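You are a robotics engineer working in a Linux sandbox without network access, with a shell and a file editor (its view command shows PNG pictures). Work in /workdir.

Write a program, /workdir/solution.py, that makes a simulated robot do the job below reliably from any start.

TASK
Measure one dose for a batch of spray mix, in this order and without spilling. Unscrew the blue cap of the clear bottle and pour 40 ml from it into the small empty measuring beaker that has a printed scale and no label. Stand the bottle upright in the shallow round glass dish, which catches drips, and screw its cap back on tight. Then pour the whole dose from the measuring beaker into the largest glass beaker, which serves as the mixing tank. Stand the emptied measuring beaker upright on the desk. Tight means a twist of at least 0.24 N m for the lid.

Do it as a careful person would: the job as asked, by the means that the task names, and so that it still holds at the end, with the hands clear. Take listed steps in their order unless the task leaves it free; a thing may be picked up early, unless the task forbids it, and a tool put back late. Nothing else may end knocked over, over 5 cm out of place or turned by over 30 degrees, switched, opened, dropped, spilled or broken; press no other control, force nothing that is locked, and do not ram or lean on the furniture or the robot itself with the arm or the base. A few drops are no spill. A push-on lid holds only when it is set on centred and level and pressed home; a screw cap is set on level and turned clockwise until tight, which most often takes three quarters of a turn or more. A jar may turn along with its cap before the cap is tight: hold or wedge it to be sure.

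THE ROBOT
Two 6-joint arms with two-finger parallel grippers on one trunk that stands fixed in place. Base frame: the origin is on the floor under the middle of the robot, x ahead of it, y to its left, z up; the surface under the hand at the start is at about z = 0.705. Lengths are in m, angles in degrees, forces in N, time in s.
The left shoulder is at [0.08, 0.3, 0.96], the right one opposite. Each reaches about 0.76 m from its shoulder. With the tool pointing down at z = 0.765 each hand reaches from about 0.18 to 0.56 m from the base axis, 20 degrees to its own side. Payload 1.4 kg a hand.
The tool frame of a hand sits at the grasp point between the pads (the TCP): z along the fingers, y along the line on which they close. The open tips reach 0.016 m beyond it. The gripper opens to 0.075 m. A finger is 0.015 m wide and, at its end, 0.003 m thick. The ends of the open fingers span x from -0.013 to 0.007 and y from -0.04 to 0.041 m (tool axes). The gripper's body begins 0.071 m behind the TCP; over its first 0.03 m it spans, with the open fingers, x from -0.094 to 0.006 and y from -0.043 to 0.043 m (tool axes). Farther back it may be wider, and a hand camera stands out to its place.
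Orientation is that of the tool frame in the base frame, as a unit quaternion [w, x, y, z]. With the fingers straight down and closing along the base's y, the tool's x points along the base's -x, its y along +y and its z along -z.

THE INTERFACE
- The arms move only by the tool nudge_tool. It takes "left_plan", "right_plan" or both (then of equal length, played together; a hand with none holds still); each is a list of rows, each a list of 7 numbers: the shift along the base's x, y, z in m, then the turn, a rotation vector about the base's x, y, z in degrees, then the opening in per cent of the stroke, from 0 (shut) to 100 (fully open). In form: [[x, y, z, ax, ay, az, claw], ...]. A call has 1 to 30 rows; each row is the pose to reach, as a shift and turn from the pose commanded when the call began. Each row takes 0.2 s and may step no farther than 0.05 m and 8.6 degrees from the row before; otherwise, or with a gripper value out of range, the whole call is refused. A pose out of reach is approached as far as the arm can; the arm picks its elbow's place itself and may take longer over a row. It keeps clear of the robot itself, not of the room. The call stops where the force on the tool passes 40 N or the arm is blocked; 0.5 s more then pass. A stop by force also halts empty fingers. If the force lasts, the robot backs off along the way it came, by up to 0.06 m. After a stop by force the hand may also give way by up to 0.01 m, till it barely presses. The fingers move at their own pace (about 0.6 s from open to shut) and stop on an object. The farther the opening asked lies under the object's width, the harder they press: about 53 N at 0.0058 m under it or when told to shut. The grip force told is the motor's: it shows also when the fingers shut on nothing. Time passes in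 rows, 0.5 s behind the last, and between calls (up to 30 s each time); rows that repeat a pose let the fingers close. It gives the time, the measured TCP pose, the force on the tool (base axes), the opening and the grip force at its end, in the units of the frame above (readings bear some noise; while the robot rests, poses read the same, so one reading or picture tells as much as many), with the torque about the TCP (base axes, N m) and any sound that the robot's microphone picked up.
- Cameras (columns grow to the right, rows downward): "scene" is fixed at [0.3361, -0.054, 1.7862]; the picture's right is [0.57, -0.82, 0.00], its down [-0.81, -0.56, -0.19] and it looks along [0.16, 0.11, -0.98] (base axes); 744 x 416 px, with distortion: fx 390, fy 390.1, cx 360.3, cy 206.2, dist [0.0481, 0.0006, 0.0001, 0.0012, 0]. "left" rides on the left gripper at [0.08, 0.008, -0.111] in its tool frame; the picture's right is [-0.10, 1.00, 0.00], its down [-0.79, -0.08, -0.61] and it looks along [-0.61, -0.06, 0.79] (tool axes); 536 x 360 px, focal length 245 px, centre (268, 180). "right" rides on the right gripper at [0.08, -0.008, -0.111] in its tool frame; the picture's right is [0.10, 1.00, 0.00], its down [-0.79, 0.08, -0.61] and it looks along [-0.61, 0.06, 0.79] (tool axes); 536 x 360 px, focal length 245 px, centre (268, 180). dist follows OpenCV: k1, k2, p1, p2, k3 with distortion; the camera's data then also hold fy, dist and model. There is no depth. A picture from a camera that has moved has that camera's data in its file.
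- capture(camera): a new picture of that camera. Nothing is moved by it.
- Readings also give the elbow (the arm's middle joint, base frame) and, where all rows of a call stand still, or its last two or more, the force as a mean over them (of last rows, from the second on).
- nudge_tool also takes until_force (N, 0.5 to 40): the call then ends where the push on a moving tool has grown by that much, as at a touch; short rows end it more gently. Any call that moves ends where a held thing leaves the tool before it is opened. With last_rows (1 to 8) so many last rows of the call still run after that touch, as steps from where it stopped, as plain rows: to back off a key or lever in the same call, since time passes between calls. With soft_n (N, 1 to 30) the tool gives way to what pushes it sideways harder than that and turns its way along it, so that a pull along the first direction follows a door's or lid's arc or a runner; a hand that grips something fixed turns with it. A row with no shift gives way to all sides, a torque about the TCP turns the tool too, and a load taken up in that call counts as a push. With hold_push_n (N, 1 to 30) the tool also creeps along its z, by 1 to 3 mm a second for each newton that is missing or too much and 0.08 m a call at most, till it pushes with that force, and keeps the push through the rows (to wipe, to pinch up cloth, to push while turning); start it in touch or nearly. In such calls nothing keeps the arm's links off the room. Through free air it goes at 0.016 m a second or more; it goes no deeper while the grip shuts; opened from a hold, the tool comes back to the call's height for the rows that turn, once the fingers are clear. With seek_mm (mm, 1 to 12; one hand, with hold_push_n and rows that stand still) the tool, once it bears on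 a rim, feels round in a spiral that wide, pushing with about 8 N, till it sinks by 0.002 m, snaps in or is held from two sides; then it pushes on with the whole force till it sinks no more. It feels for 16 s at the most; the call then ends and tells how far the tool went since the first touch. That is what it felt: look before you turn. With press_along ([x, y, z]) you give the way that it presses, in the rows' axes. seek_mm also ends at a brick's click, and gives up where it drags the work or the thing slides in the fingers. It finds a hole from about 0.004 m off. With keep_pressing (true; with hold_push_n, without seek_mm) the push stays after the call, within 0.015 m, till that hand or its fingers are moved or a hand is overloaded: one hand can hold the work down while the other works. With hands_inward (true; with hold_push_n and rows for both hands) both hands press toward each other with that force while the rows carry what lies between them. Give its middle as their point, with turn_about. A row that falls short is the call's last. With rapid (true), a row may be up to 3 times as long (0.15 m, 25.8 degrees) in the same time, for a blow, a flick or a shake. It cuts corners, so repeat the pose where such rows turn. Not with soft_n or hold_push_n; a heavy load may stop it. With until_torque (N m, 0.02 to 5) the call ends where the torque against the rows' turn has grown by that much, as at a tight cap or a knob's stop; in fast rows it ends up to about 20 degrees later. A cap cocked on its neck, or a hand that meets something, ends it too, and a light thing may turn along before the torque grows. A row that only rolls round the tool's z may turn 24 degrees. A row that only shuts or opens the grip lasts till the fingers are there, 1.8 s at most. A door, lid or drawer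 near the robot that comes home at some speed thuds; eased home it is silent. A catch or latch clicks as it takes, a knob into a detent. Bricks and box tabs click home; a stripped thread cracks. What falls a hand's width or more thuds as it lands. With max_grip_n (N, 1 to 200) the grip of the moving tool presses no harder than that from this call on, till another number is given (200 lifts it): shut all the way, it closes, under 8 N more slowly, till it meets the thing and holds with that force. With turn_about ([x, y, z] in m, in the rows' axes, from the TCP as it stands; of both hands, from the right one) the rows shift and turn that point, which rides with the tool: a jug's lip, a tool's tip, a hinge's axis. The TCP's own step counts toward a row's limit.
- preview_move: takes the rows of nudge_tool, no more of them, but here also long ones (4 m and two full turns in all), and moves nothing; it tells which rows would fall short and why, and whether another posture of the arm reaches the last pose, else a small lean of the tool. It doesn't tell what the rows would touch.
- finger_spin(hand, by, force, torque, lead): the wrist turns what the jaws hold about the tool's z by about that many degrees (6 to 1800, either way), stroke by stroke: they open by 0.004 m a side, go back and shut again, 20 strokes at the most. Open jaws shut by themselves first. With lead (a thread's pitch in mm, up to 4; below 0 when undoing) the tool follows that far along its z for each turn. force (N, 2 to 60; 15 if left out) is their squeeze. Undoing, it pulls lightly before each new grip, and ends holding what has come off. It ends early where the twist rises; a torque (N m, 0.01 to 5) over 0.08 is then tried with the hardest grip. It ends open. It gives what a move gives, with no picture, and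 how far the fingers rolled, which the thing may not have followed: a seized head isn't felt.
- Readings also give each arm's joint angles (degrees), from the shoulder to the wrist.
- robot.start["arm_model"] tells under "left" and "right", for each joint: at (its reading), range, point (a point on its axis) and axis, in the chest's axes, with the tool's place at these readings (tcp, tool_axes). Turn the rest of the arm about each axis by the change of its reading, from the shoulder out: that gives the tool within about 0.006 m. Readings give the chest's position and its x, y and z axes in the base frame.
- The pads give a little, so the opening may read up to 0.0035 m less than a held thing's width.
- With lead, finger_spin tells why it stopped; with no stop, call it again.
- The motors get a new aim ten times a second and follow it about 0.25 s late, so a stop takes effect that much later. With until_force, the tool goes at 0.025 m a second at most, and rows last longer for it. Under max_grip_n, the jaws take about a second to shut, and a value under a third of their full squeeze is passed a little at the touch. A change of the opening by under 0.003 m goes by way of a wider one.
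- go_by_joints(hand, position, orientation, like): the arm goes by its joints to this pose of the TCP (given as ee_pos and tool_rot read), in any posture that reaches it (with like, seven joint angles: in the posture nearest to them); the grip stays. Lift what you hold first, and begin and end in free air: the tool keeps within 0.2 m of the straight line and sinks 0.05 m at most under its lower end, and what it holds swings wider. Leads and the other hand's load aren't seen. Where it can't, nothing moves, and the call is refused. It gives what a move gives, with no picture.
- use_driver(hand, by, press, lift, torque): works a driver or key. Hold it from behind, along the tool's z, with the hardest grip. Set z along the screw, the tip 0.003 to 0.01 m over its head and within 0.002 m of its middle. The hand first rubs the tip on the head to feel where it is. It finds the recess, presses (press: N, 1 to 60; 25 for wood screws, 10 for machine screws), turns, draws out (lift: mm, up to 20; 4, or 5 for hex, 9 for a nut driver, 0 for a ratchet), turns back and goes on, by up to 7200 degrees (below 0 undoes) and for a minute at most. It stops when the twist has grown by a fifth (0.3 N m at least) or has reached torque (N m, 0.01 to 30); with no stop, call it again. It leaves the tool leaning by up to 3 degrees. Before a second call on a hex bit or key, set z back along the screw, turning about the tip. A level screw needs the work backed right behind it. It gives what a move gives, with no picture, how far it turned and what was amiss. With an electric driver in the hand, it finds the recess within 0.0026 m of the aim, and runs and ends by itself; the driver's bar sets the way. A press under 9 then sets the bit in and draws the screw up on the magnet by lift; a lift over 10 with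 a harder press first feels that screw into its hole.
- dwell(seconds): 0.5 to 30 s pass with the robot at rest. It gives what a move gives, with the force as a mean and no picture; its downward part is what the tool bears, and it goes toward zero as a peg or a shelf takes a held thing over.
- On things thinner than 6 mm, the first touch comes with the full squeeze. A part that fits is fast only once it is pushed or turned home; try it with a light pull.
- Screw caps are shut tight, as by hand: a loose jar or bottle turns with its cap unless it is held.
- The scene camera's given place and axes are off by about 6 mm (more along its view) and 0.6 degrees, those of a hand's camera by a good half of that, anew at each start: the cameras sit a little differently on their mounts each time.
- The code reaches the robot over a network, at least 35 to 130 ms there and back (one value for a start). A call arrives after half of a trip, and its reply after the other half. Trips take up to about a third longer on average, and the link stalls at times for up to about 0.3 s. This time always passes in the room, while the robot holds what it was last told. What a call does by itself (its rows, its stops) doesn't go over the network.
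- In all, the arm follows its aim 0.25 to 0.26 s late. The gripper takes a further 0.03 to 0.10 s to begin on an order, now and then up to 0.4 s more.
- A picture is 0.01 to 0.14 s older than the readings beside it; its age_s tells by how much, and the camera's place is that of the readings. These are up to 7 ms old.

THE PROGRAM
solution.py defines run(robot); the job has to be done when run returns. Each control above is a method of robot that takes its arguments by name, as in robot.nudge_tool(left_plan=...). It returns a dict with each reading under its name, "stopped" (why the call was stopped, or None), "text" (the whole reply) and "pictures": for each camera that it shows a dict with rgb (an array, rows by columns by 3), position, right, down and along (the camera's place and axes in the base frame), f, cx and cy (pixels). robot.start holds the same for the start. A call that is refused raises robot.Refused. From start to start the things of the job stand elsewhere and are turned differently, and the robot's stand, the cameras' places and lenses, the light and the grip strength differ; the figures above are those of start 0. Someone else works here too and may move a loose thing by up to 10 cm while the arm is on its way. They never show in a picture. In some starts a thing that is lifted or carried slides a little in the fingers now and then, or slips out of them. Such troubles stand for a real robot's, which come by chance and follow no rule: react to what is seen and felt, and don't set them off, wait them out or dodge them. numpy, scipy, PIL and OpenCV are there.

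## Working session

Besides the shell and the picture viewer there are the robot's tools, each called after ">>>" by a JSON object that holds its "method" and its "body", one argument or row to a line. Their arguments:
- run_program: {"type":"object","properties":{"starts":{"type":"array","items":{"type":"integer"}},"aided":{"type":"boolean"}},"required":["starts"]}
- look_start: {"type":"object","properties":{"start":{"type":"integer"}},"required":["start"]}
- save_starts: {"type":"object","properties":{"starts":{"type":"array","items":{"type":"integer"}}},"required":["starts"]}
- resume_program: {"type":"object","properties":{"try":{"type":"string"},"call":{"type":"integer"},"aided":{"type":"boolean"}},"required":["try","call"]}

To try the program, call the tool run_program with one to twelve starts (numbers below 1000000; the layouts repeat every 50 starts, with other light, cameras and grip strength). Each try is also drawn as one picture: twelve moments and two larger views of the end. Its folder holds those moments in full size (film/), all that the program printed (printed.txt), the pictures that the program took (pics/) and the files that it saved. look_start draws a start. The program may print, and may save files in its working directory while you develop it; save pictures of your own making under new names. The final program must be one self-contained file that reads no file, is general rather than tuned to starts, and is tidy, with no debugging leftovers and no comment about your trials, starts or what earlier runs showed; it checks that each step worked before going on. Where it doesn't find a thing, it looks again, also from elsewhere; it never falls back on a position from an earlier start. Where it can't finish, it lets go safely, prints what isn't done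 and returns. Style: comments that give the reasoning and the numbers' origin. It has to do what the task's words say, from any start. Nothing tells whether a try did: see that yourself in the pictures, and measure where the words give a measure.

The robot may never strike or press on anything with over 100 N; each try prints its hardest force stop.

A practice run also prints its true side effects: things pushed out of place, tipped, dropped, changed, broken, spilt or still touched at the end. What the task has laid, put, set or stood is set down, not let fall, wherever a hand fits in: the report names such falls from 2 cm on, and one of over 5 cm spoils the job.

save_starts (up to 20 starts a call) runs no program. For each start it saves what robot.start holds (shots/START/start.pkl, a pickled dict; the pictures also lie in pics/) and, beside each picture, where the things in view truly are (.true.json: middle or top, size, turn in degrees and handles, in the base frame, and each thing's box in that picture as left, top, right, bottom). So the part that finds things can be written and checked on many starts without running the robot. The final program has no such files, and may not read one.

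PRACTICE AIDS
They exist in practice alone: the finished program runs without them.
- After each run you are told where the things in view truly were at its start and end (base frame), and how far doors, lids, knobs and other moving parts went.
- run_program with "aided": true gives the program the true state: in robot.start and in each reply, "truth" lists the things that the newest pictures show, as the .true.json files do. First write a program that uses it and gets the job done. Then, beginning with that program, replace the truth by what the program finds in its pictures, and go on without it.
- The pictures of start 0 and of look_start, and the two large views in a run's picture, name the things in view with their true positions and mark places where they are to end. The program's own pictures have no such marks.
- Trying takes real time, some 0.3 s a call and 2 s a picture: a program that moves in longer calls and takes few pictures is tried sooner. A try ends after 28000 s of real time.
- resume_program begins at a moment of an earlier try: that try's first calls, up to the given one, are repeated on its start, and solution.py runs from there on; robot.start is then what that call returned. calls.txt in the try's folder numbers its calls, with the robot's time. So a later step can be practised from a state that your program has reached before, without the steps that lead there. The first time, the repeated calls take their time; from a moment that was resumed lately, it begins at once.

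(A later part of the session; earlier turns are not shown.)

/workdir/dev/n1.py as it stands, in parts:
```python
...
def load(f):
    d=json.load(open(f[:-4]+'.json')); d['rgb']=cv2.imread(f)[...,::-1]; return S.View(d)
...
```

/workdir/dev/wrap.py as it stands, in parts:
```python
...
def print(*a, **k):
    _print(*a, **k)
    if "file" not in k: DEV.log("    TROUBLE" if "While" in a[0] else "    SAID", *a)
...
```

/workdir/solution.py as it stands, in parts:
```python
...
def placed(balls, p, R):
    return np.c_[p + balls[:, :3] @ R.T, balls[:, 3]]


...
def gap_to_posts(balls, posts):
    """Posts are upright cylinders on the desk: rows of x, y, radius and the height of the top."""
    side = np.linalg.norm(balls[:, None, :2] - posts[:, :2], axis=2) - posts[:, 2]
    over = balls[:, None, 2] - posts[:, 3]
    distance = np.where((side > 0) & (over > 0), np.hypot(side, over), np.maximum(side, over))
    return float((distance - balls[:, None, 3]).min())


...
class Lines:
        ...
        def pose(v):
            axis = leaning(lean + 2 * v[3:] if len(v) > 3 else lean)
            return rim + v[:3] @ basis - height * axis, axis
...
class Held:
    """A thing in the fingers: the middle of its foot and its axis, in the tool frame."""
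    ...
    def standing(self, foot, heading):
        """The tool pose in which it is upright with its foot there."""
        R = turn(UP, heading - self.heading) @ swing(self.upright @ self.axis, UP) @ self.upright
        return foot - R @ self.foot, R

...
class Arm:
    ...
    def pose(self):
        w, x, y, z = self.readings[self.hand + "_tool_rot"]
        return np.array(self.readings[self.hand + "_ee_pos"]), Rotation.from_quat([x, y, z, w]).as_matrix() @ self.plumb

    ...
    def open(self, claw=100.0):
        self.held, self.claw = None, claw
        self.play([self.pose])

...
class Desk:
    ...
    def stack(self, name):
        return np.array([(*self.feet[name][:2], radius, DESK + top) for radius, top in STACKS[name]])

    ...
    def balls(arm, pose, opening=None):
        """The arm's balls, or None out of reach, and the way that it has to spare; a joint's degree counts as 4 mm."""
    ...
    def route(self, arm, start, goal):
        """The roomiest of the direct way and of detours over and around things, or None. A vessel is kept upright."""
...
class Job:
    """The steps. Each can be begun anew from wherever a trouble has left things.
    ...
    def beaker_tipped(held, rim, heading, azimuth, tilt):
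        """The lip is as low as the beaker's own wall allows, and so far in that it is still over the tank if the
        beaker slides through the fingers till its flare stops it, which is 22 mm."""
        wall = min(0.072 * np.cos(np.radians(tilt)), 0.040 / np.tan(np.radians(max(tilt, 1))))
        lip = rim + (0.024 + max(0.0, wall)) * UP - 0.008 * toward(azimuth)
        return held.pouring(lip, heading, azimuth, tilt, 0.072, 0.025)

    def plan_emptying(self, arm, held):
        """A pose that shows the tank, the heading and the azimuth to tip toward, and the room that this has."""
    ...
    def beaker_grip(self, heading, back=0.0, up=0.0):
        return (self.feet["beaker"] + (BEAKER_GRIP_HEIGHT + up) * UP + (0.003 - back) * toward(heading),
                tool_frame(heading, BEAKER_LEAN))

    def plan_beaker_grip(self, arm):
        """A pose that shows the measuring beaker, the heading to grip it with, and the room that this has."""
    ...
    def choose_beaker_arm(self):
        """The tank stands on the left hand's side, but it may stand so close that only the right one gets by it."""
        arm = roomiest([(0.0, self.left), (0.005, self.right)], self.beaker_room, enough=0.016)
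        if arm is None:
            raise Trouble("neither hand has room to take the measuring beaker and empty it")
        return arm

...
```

View /workdir/pics/f646.png

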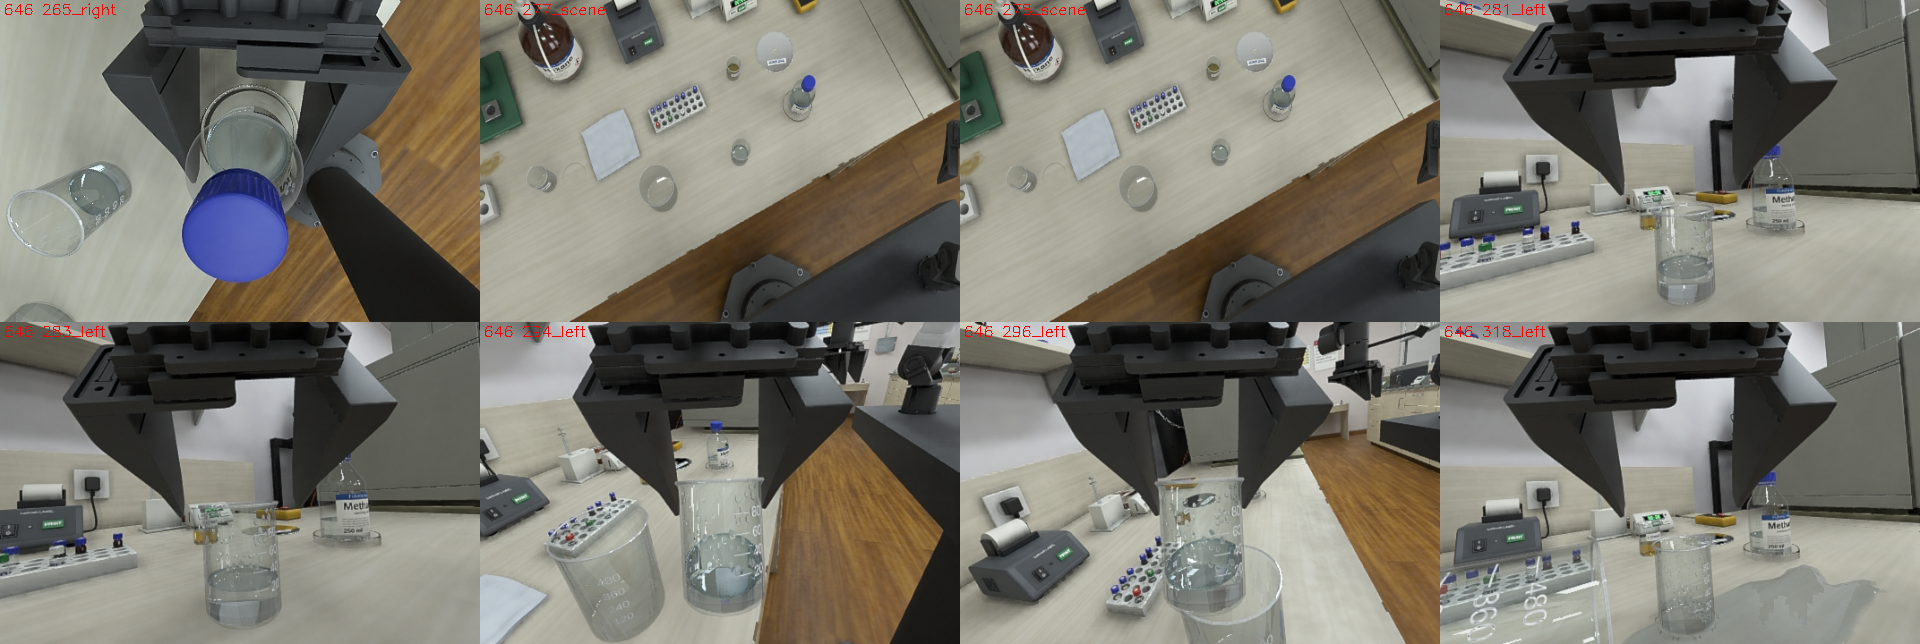

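View /workdir/pics/f644.png

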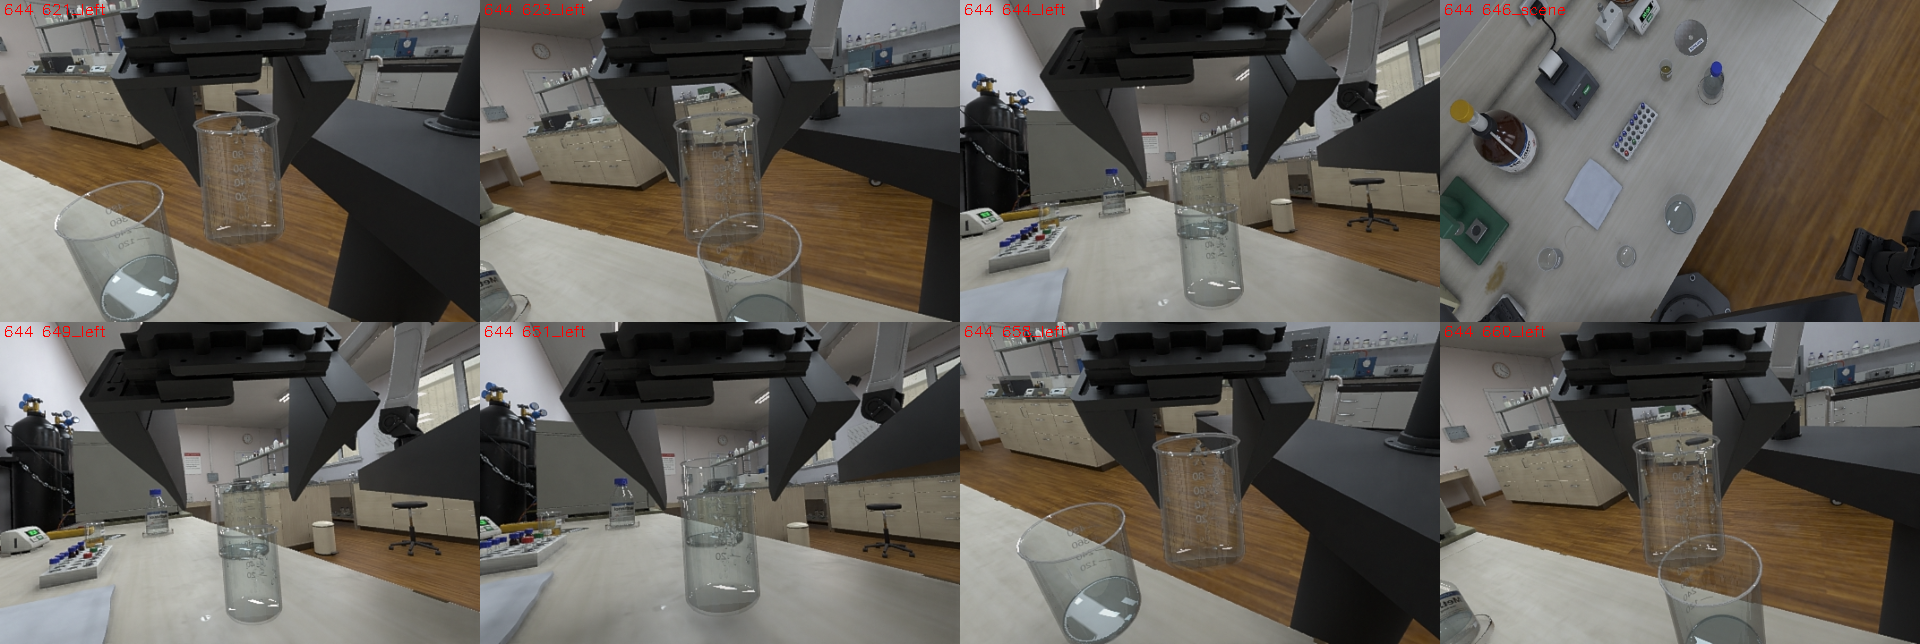

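View /workdir/runs/033_start612/film.png

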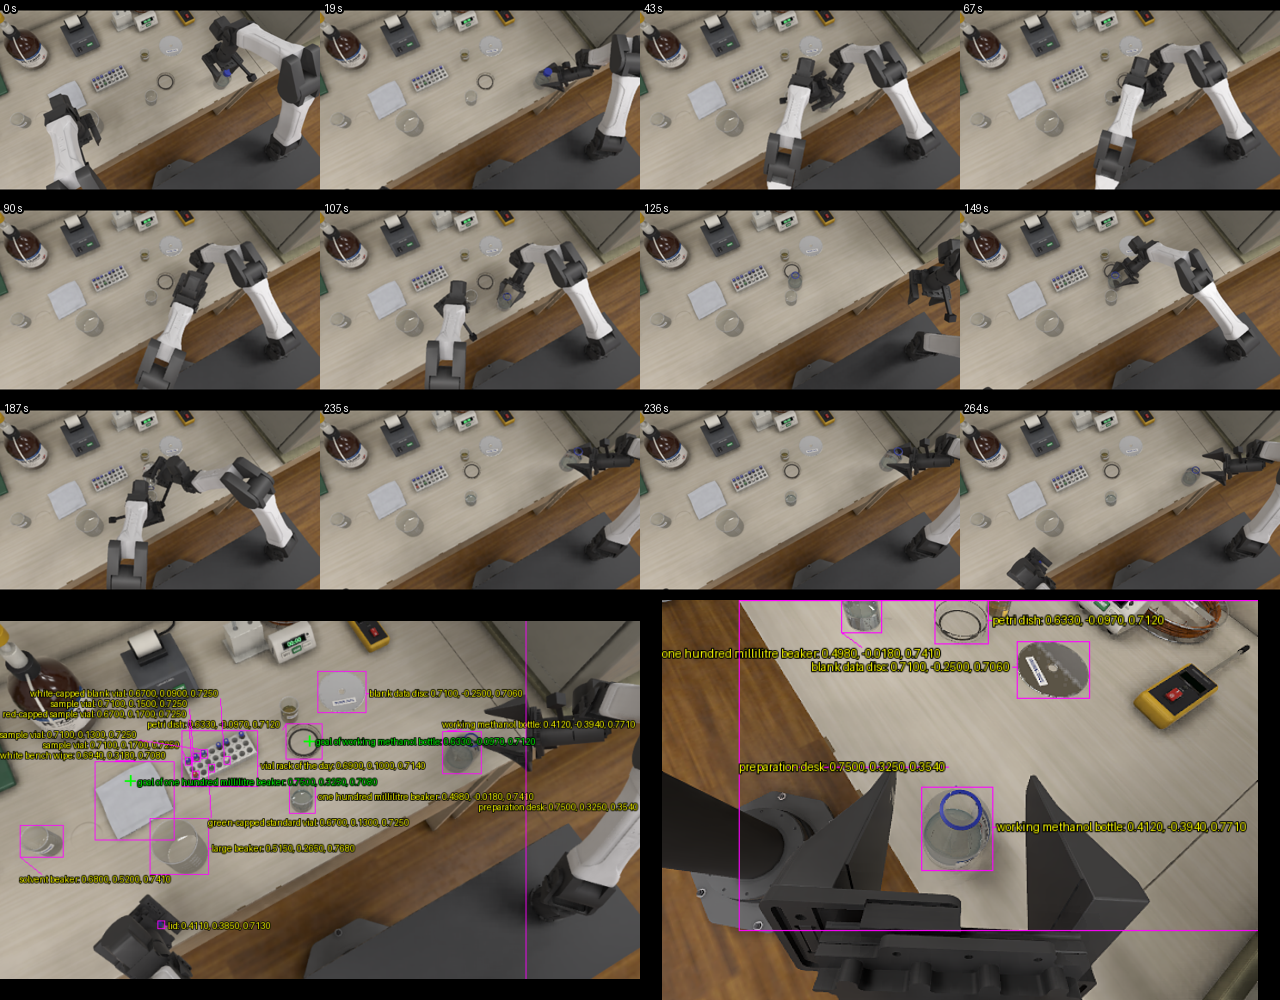

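View /workdir/runs/033_start646/film.png

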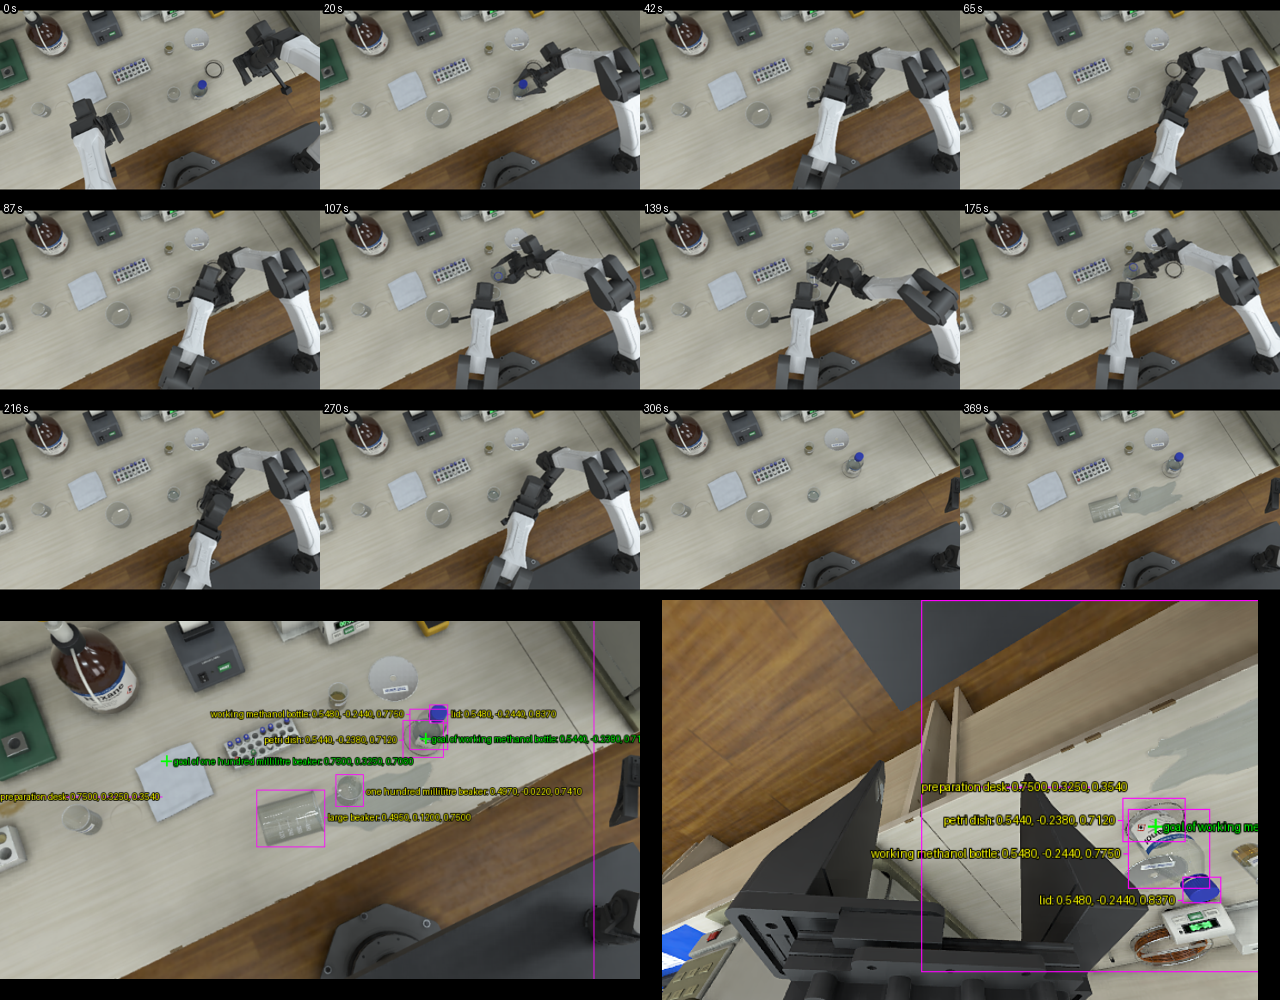

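```bash
cd /workdir; s=$(grep -n "^class Desk" solution.py | cut -d: -f1); sed -n "$s,1118p" solution.py; grep -n "def lift" -A12 solution.py; grep -n "def follow" -A14 solution.py; grep -n "def settle" -A22 solution.py; grep -n "def set_plumb" -A18 solution.py; grep -n "def use_plumb" -A10 solution.py; for k in 281 283 294 296 318; do cat runs/033_start646/pics/${k}_left.json; echo; done
```

```text
class Desk:
    """What stands where, and how much room a pose of an arm has among it."""
    # Other lab things stand behind those of the job, none of the nearer ones higher than a small beaker.
    CLUTTER_TOP = DESK + 0.075
    # A tall cabinet stands right of the work, 0.3 m beyond the things and at least this far from the robot.
    WALL_Y = -0.62

    def __init__(self, arms):
        self.arms = arms
        self.feet = {}
        # The desk's own axes, inward and to the left, and the work's bounds along them; the first look sets these.
        self.axes, self.front, self.back, self.wall = np.eye(3)[:2], 0.25, 0.55, self.WALL_Y

    def depth(self, p):
        """How far behind the front edge a place lies."""
        return p @ self.axes[0] - self.front

    def free_spots(self):
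        """Places before the robot that are in from the edge and short of the other lab things."""
        spots = [np.array([0.44 + x, y, DESK]) for x, y in grid(0.4, 0.02)]
        return [spot for spot in spots if 0.05 < self.depth(spot) < self.back - self.front - 0.06]

    def stack(self, name):
        return np.array([(*self.feet[name][:2], radius, DESK + top) for radius, top in STACKS[name]])

    def posts(self, ignore=()):
        ignore = [*ignore, *(arm.held.name for arm in self.arms.values() if arm.held)]
        return np.vstack([(9.0, 9.0, 0.0, 0.0)] + [self.stack(name) for name in self.feet if name not in ignore])

    @staticmethod
    def balls(arm, pose, opening=None):
        """The arm's balls, or None out of reach, and the way that it has to spare; a joint's degree counts as 4 mm."""
        q = joints_for(arm.hand, *pose)
        if q is None:
            return None, -0.1
        balls = arm_balls(arm.hand, q, *pose, arm.opening if opening is None else opening)
        # A nearly straight arm magnifies its backlash, so what it could still stretch counts too.
        stretch = UPPER_ARM + FOREARM - abs(UPPER_ARM + FOREARM * np.exp(1j * np.radians(q[2] - FOREARM_BEND)))
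        return balls, min(0.55 * stretch + 0.003, 0.004 * np.min([q - JOINT_LOW, JOINT_HIGH - q]))

    def other_arm(self, arm, poses=None):
        other = self.arms["left" if arm.hand == "right" else "right"]
        parts = [self.balls(other, pose)[0] for pose in poses or [other.pose]]
        parts += [placed(other.held.balls, *pose) for pose in poses or [other.pose] if other.held]
        return np.vstack([part for part in parts if part is not None] + [NOTHING])

    def hides(self, camera, point):
        """Whether an arm, as it stands now, is between a camera and a point."""
        sight = np.c_[np.linspace(point, camera, 60), np.zeros(60)]
        return any(gap_to_balls(sight, self.other_arm(arm)) < 0 for arm in self.arms.values())

    def room(self, arm, poses, posts, other, opening=None, held=None, load_posts=None):
        """The least gap at any of the poses."""
        return min(self.gaps(arm, poses, posts, other, opening, held, load_posts))

    def gaps(self, arm, poses, posts, other, opening=None, held=None, load_posts=None, slack=0.0):
        held = held or arm.held
        for pose in poses:
            balls, spare = self.balls(arm, pose, opening)
            if spare < 0:
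                yield -0.1
                return
            (x, y, z, r), (inward, leftward) = balls.T, self.axes @ balls[:, :3].T
            gaps = [spare + slack, gap_to_posts(balls, posts), gap_to_balls(balls, other),
                    (z - r).min() - DESK + 0.012,  # the desk's height is known better than any place on it
                    (leftward - r).min() - self.wall,
                    (np.maximum(self.back - inward, z - self.CLUTTER_TOP) - r).min() + 0.01,
                    *((np.max([x - front, np.abs(y) - end, z - top], axis=0) - r).min() for front, end, top in BODY)]
            if held:
                load = placed(held.balls, *pose)
                gaps += [gap_to_posts(load, posts if load_posts is None else load_posts), gap_to_balls(load, other)]
            yield min(gaps)

    def route(self, arm, start, goal):
        """The roomiest of the direct way and of detours over and around things, or None. A vessel is kept upright."""
        posts, other = self.posts(), self.other_arm(arm)

        def between(a, b, share):
            """The wrist's range turns with the arm, so the fingers' angle to its bearing is what changes evenly."""
            p, R = blend(a, b, share)
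            even = (1 - share) * bearing(arm.hand, a[0]) + share * bearing(arm.hand, b[0])
            return p, turn(UP, bearing(arm.hand, p) - even) @ R

        def leg(a, b):
            shares = np.linspace(0, 1, int(strides(a, b, 0.025, 12.0)) + 2)[1:]
            ends = [joints_for(arm.hand, *pose) for pose in (a, b)]
            if arm.holds_vessel or ends[0] is None or ends[1] is None:
                return [between(a, b, share) for share in shares]
            return [pose_for(arm.hand, ends[0] + share * (ends[1] - ends[0])) for share in shares]

        def path(stops):
            return [pose for a, b in zip([start] + stops, stops + [goal]) for pose in leg(a, b)]
        tight = [(end[0], 0.03 - max(self.room(arm, [end], posts, other), -0.01)) for end in (start, goal)]

        def room(stops):
            # Next to an end that is itself close to something, no more room can be asked for than it has.
            # In passing, the joints need nothing to spare.
            poses = path(stops)
            return min(gap + max(0.0, *(lack - 0.4 * np.linalg.norm(pose[0] - end) for end, lack in tight))
                       for pose, gap in zip(poses, self.gaps(arm, poses, posts, other, slack=0.008)))
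        middle, options = between(start, goal, 0.5), [(0.0, [])]
        climb = 0.12 if arm.holds_vessel else 0.02  # a vessel that slips lands on its foot only from low down
        for up in (0.04, 0.08, 0.13, 0.18):
            top = max(start[0][2], goal[0][2]) + up - 0.04
            options.append((0.002 + climb * up, [raised(middle, up)]))
            for dislike, shares in ((0.003, (0.0, 1.0)), (0.006, (0.0, 0.75)), (0.006, (0.25, 1.0))):
                corners = [between(start, goal, share) for share in shares]
                options.append((dislike + climb * up, [raised(corner, top - corner[0][2]) for corner in corners]))
        for azimuth, by, up in itertools.product(range(0, 360, 60), (0.07, 0.14), (0.0, 0.08)):
            stop = middle[0] + by * toward(azimuth) + up * UP, middle[1]
            options.append((0.003 + 0.03 * by + (climb + 0.01) * up, [stop]))
        stops = roomiest(options, room, least=0.008)
        return None if stops is None else path(stops)

    def travel(self, arm, goal):
        """Where there is no way from here, there may be one from aside. An open vessel goes at half the pace."""
        ways = [self.route(arm, arm.pose, goal)]
        if None in ways:
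            ways = [self.route(arm, arm.pose, arm.aside), self.route(arm, arm.aside, goal)]
        if None in ways:
            raise Trouble(f"the {arm.hand} hand has no clear way")
        for path in ways:
            arm.follow(path, 0.025 if arm.holds_vessel else 0.045, 8.0)


# -------------------------------------------------------------------------------------------------- dose

DOSE = 40.0


def bottle_tipped(held, rim, heading, azimuth, tilt):
    """The lip comes in and down as the bottle tips, to 16 mm over the rim.

    As the stream leaps, it stays 8 mm short of the rim's middle. The bottle's foot stays clear of the desk.
    """
    foot_clear = DESK + 0.04 + MOUTH_HEIGHT * np.cos(np.radians(tilt)) + 0.02 * np.sin(np.radians(tilt))
    z = max(rim[2] + 0.016 + 0.001 * max(0.0, 76 - tilt), foot_clear)
    lip = np.r_[rim[:2], z] - (0.008 + 0.064 * max(0.0, 1 - tilt / 72)) * toward(azimuth)
    return held.pouring(lip, heading, azimuth, tilt, MOUTH_HEIGHT, MOUTH_RADIUS)

950:    def lift(self, height):
951-        """The joints take up their friction and the load before the hand rises, so it needs a second go."""
952-        self.settle(raised(self.pose, height), 0.006, 2, 0.015)
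953-
954-    def lower_to_touch(self, expected):
955-        """Lowers the hand to about the expected height, on until it stays behind its command, and eases off."""
956-        p, R = self.pose
957-        self.settle((np.r_[p[:2], expected + 0.010], R), 0.003, 2, 0.012)
958-        behind = 0.0  # friction alone can keep it back by a step, so more is asked for while it is still high
959-        for _ in range(9):
960-            z = self.pose[0][2]
961-            if self.play([(np.r_[p[:2], z - 0.006], R)], may_stop=True):  # a stop takes the pressure off by itself
962-                return
902:    def follow(self, path, step=0.04, angle=8.0, **options):
903-        """Step and angle are those of a row; the robot allows 0.05 and 8.6."""
904-        return self.play(paced([self.pose] + path, step, angle), **options)
905-
906-    def shift(self, by, step=0.015):
907-        p, R = self.pose
908-        self.follow([(p + by, R)], step)
909-
910-    def press(self, depth, turned=np.eye(3)):
911-        """Commands the hand slowly downward; gives by how much it stays behind."""
912-        p, R = self.pose
913-        self.follow([(p - depth * UP, turned @ R)], 0.004, 2.5)
914-        return depth - (p[2] - self.pose[0][2])
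915-
916-    def settle(self, pose, within=0.002, tries=3, step=0.02):
916:    def settle(self, pose, within=0.002, tries=3, step=0.02):
917-        """Goes to a pose, and makes up for what the joints then lack."""
918-        for _ in range(tries):
919-            if strides(self.pose, pose, within, 500 * within) < 1:
920-                break
921-            self.follow([pose], step, 6.0)
922-
923-    def wait(self, seconds):
924-        """The call itself adds half a second."""
925-        self.play([self.pose] * max(1, round((seconds - 0.5) / 0.2)))
926-
927-    def relax(self, sag):
928-        """Commands the pose that the hand is in, so that it neither presses nor springs when it lets go."""
929-        p, R = self.pose
930-        self.follow([(p + np.clip(p - self.aim[0], -0.02, 0.02) + sag * UP, R @ self.aim[1].T @ R)], 0.02)
931-        risen = self.pose[0][2] - p[2]
932-        if risen > 0.003:
933-            self.shift(-(risen + 0.002) * UP)
934-
935-    def open(self, claw=100.0):
936-        self.held, self.claw = None, claw
937-        self.play([self.pose])
938-
861:    def set_plumb(self, axis, point):
862-        """Takes an axis that was seen for truly upright; gives where a point seen with it then lies."""
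863-        p, R = self.pose
864-        fix = swing(axis, UP)
865-        self.use_plumb(self.plumb @ R.T @ fix @ R)
866-        return p + fix @ (point - p)
867-
868-    def use_plumb(self, plumb):
869-        self.plumb, self.aim = plumb, (self.aim[0], self.aim[1] @ self.plumb.T @ plumb)
870-
871-    def rows(self, poses, start):
872-        return [[*map(float, p - start[0]), *map(float, rotvec(R @ start[1].T)), float(self.claw)] for p, R in poses]
873-
874-    def book(self, reply, start, end):
875-        """Notes a call's outcome; tells whether it was stopped."""
876-        before = self.held and self.held_point()
877-        self.readings.update(reply)
878-        cut_short = reply["stopped"] or "out of reach" in reply["text"]
879-        self.aim = self.pose if cut_short else (self.aim[0] + end[0] - start[0], end[1] @ start[1].T @ self.aim[1])
868:    def use_plumb(self, plumb):
869-        self.plumb, self.aim = plumb, (self.aim[0], self.aim[1] @ self.plumb.T @ plumb)
870-
871-    def rows(self, poses, start):
872-        return [[*map(float, p - start[0]), *map(float, rotvec(R @ start[1].T)), float(self.claw)] for p, R in poses]
873-
874-    def book(self, reply, start, end):
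875-        """Notes a call's outcome; tells whether it was stopped."""
876-        before = self.held and self.held_point()
877-        self.readings.update(reply)
878-        cut_short = reply["stopped"] or "out of reach" in reply["text"]
{"position": [0.3454, 0.1038, 0.8114], "right": [0.6266, 0.7752, 0.0804], "down": [-0.0758, -0.0421, 0.9962], "along": [0.7757, -0.6303, 0.0324], "f": 244.7, "cx": 268.0, "cy": 180.0, "age_s": 0.08}
{"position": [0.3794, 0.0762, 0.783], "right": [0.6251, 0.7754, 0.0902], "down": [-0.0917, -0.0419, 0.9949], "along": [0.7752, -0.6302, 0.0449], "f": 244.7, "cx": 268.0, "cy": 180.0, "age_s": 0.08}
{"position": [0.3356, 0.3643, 0.9587], "right": [0.9611, 0.2677, 0.0683], "down": [0.0529, -0.4209, 0.9056], "along": [0.2711, -0.8667, -0.4187], "f": 244.7, "cx": 268.0, "cy": 180.0, "age_s": 0.09}
{"position": [0.468, 0.3827, 0.9616], "right": [0.9452, 0.2565, 0.2019], "down": [-0.1152, -0.3168, 0.9415], "along": [0.3054, -0.9132, -0.2699], "f": 244.7, "cx": 268.0, "cy": 180.0, "age_s": 0.107}
{"position": [0.3356, 0.1039, 0.8267], "right": [0.6248, 0.7748, 0.0965], "down": [-0.0747, -0.0637, 0.9951], "along": [0.7772, -0.6289, 0.0181], "f": 244.7, "cx": 268.0, "cy": 180.0, "age_s": 0.096}
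```

```bash
cd /workdir; cat > dev/n3.py <<'E'
import sys,pickle,types,numpy as np,importlib
sys.path.insert(0,'/workdir')
S=importlib.import_module(sys.argv[1] if len(sys.argv)>1 else 'solution')
from scipy.spatial.transform import Rotation
np.set_printoptions(precision=3,suppress=True,linewidth=200)
st=pickle.load(open('/workdir/shots/0/start.pkl','rb'))
def put(job,arm,pose):
    job.readings[arm.hand+'_ee_pos']=list(pose[0]); q=Rotation.from_matrix(pose[1]).as_quat(); job.readings[arm.hand+'_tool_rot']=[q[3],*q[:3]]
def case(name,beaker,tank,dish,verbose=False):
    job=S.Job(types.SimpleNamespace(start=st)); d=job.desk; L=job.left
    for n,p in (('beaker',beaker),('tank',tank),('dish',dish),('bottle',dish)): job.feet[n]=np.array([*p,S.DESK])
    d.front=beaker[0]-0.15; d.back=beaker[0]+0.15
    for a in (job.left,job.right): put(job,a,a.aside)
    A=job.choose_beaker_arm(); g=job.plan_beaker_grip(A); A.held=S.Held('beaker',job.beaker_grip(g[1]),job.feet['beaker']); job.readings[A.hand+'_opening']=0.05
    e=job.plan_emptying(A,A.held); rim=job.feet['tank']+S.TANK_HEIGHT*S.UP
    start=job.beaker_tipped(A.held,rim,e[1],e[2],0); goal=A.held.standing(job.feet['beaker']+S.CARRY_HEIGHT*S.UP,g[1]); put(job,A,start)
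    path=d.route(A,start,goal); tk=d.stack('tank')
    gaps=np.array([S.gap_to_posts(d.balls(A,p)[0],tk) for p in [start]+path]); lg=np.array([S.gap_to_posts(S.placed(A.held.balls,*p),tk) for p in [start]+path])
    print(name,A.hand,'head %.0f->%.0f'%(e[1],g[1]),'n',len(path),'arm gap %.3f load gap %.3f'%(gaps.min(),lg.min()),'zmax %.3f'%max(p[0][2] for p in path),'z0 %.3f'%start[0][2])
    if verbose:
        for p,a,b in zip([start]+path,gaps,lg):
            B=d.balls(A,p)[0]; k=np.argmin([S.gap_to_posts(x[None],tk) for x in B]); print('  ',p[0],'cam',p[0]+p[1]@A.camera,'%.3f %.3f'%(a,b),B[k])
case(646,(.5,-.02),(.51,.228),(.544,-.238),True)
for c in [(600,(.45,-.02),(.352,.159),(.534,-.15)),(601,(.4,-.07),(.434,.245),(.476,-.334)),(603,(.45,-.02),(.411,.226),(.52,-.346)),(604,(.45,-.02),(.45,.195),(.521,-.257)),(605,(.5,-.02),(.529,.263),(.564,-.272)),(616,(.5,.03),(.561,.191),(.528,-.225)),(637,(.45,-.02),(.46,.187),(.534,-.111)),(648,(.5,-.02),(.516,.28),(.572,-.262)),(602,(.45,-.02),(.373,.081),(.515,-.185))]: case(*c)
E
time python dev/n3.py; grep -n "^def roomiest" -A22 solution.py; grep -n "^def arm_balls" -B12 -A16 solution.py; grep -n "^def gap_to_posts" -A8 solution.py
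```

```text
646 left head -69->-36 n 21 arm gap 0.060 load gap 0.024 zmax 0.940 z0 0.900
   [0.511 0.258 0.9  ] cam [0.469 0.389 0.898] 0.060 0.024 [0.489 0.239 0.897 0.007]
   [0.511 0.258 0.92 ] cam [0.469 0.389 0.918] 0.080 0.044 [0.489 0.239 0.917 0.007]
   [0.511 0.258 0.94 ] cam [0.469 0.389 0.938] 0.100 0.064 [0.489 0.239 0.937 0.007]
   [0.51  0.235 0.94 ] cam [0.463 0.364 0.938] 0.100 0.064 [0.489 0.215 0.937 0.007]
   [0.509 0.212 0.94 ] cam [0.457 0.338 0.938] 0.100 0.064 [0.489 0.191 0.937 0.007]
   [0.509 0.188 0.94 ] cam [0.451 0.313 0.938] 0.100 0.064 [0.537 0.192 0.937 0.007]
   [0.508 0.165 0.94 ] cam [0.445 0.287 0.938] 0.097 0.064 [0.44  0.295 0.938 0.021]
   [0.507 0.142 0.94 ] cam [0.439 0.26  0.938] 0.094 0.066 [0.433 0.269 0.938 0.021]
   [0.506 0.118 0.94 ] cam [0.433 0.234 0.938] 0.093 0.074 [0.427 0.242 0.938 0.021]
   [0.506 0.095 0.94 ] cam [0.426 0.207 0.938] 0.095 0.087 [0.42  0.214 0.938 0.021]
   [0.505 0.072 0.94 ] cam [0.42  0.179 0.938] 0.101 0.104 [0.414 0.187 0.938 0.021]
   [0.504 0.048 0.94 ] cam [0.414 0.151 0.938] 0.111 0.123 [0.407 0.159 0.938 0.021]
   [0.504 0.025 0.94 ] cam [0.408 0.123 0.938] 0.125 0.143 [0.401 0.13  0.938 0.021]
   [0.503 0.002 0.94 ] cam [0.402 0.094 0.938] 0.143 0.164 [0.395 0.101 0.938 0.021]
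   [ 0.502 -0.022  0.94 ] cam [0.396 0.065 0.938] 0.164 0.186 [0.388 0.071 0.938 0.021]
   [ 0.502 -0.022  0.918] cam [0.396 0.065 0.916] 0.152 0.179 [0.388 0.071 0.916 0.021]
   [ 0.502 -0.022  0.896] cam [0.396 0.065 0.894] 0.143 0.174 [0.388 0.071 0.894 0.021]
   [ 0.502 -0.022  0.874] cam [0.396 0.065 0.872] 0.135 0.172 [0.388 0.071 0.872 0.021]
   [ 0.502 -0.022  0.852] cam [0.396 0.065 0.85 ] 0.131 0.172 [0.388 0.071 0.85  0.021]
   [ 0.502 -0.022  0.83 ] cam [0.396 0.065 0.828] 0.130 0.172 [0.388 0.071 0.828 0.021]
   [ 0.502 -0.022  0.808] cam [0.396 0.065 0.806] 0.130 0.172 [0.388 0.071 0.806 0.021]
   [ 0.502 -0.022  0.786] cam [0.396 0.065 0.784] 0.130 0.172 [0.388 0.071 0.784 0.021]
600 left head -86->-29 n 19 arm gap 0.035 load gap 0.024 zmax 0.940 z0 0.900
601 left head -68->-47 n 23 arm gap 0.060 load gap 0.024 zmax 0.940 z0 0.900
603 left head 48->-39 n 19 arm gap 0.060 load gap 0.024 zmax 0.940 z0 0.900
604 left head 45->-39 n 11 arm gap 0.060 load gap 0.024 zmax 0.923 z0 0.900
605 left head -80->-36 n 19 arm gap 0.052 load gap 0.024 zmax 0.900 z0 0.900
616 left head -57->-32 n 18 arm gap 0.060 load gap 0.024 zmax 0.940 z0 0.900
637 left head 44->-39 n 11 arm gap 0.060 load gap 0.024 zmax 0.923 z0 0.900
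648 left head -63->-36 n 23 arm gap 0.060 load gap 0.024 zmax 0.940 z0 0.900
602 left head -95->31 n 20 arm gap 0.026 load gap 0.024 zmax 0.940 z0 0.900
179:def roomiest(options, room, enough=0.03, least=0.004):
180-    """Of (dislike, option) pairs the one whose room, counted up to enough, most exceeds its dislike (both in m)."""
181-    best, best_value = None, -np.inf
182-    for dislike, option in sorted(options, key=lambda pair: pair[0]):
183-        if enough - dislike <= best_value:
184-            break
185-        gap = min(room(option), enough)
186-        if gap >= least and gap - dislike > best_value:
187-            best, best_value = option, gap - dislike
188-    return best
189-
190-
191-# ------------------------------------------------------------------------------------------------ vision
192-
193-class View:
194-    """A picture with its camera."""
195-
196-    def __init__(self, picture, position=None, axes=None):
197-        self.rgb = np.asarray(picture["rgb"]).astype(np.float32)
198-        self.position = np.array(picture["position"], float) if position is None else position
199-        self.axes = square_up([picture["right"], picture["down"], picture["along"]]) if axes is None else axes
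200-        self.f = float(picture["f"])
201-        self.K = np.array([[self.f, 0, picture["cx"]], [0, picture.get("fy", self.f), picture["cy"]], [0, 0, 1.0]])
147-                       for y in (-0.031, -0.01, 0.01, 0.031)]
148-                      + [(-0.044, 0, z, 0.034) for z in (-0.11, -0.138, -0.166)])
149-CAMERA_BALLS = np.array([(0.086, 0.008, -0.119, 0.021), (0.055, 0.008, -0.125, 0.01), (0.03, 0.008, -0.13, 0.01)])
150-LINK_RADIUS = 0.047
151-# The shoulders and the beam that bears them, as the scene camera shows them: front, half width and top of each.
152-BODY = [(0.11, 0.42, 0.96), (0.165, 0.445, 0.86)]
153-
154-
155-def placed(balls, p, R):
156-    return np.c_[p + balls[:, :3] @ R.T, balls[:, 3]]
157-
158-
159:def arm_balls(hand, q, p, R, opening):
160-    finger = FINGER_BALLS + [0, opening / 2, 0, 0]
161-    gripper = np.vstack([finger, finger * [1, -1, 1, 1], BODY_BALLS, CAMERA_BALLS * [1, -SIDE[hand], 1, 1]])
162-    elbow, crook, first, second = arm_points(hand, q)
163-    links = np.vstack([elbow, crook + np.linspace(0, 1, 7)[:, None] * (first - crook), (first + second) / 2])
164-    return np.vstack([placed(gripper, p, R), np.c_[links, np.full(len(links), LINK_RADIUS)]])
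165-
166-
167-def gap_to_balls(a, b):
168-    return float((np.linalg.norm(a[:, None, :3] - b[:, :3], axis=2) - a[:, None, 3] - b[:, 3]).min())
169-
170-
171-def gap_to_posts(balls, posts):
172-    """Posts are upright cylinders on the desk: rows of x, y, radius and the height of the top."""
173-    side = np.linalg.norm(balls[:, None, :2] - posts[:, :2], axis=2) - posts[:, 2]
174-    over = balls[:, None, 2] - posts[:, 3]
175-    distance = np.where((side > 0) & (over > 0), np.hypot(side, over), np.maximum(side, over))
171:def gap_to_posts(balls, posts):
172-    """Posts are upright cylinders on the desk: rows of x, y, radius and the height of the top."""
173-    side = np.linalg.norm(balls[:, None, :2] - posts[:, :2], axis=2) - posts[:, 2]
174-    over = balls[:, None, 2] - posts[:, 3]
175-    distance = np.where((side > 0) & (over > 0), np.hypot(side, over), np.maximum(side, over))
176-    return float((distance - balls[:, None, 3]).min())
177-
178-
179-def roomiest(options, room, enough=0.03, least=0.004):
real	0m3.869s
user	0m3.750s
sys	0m0.115s
```

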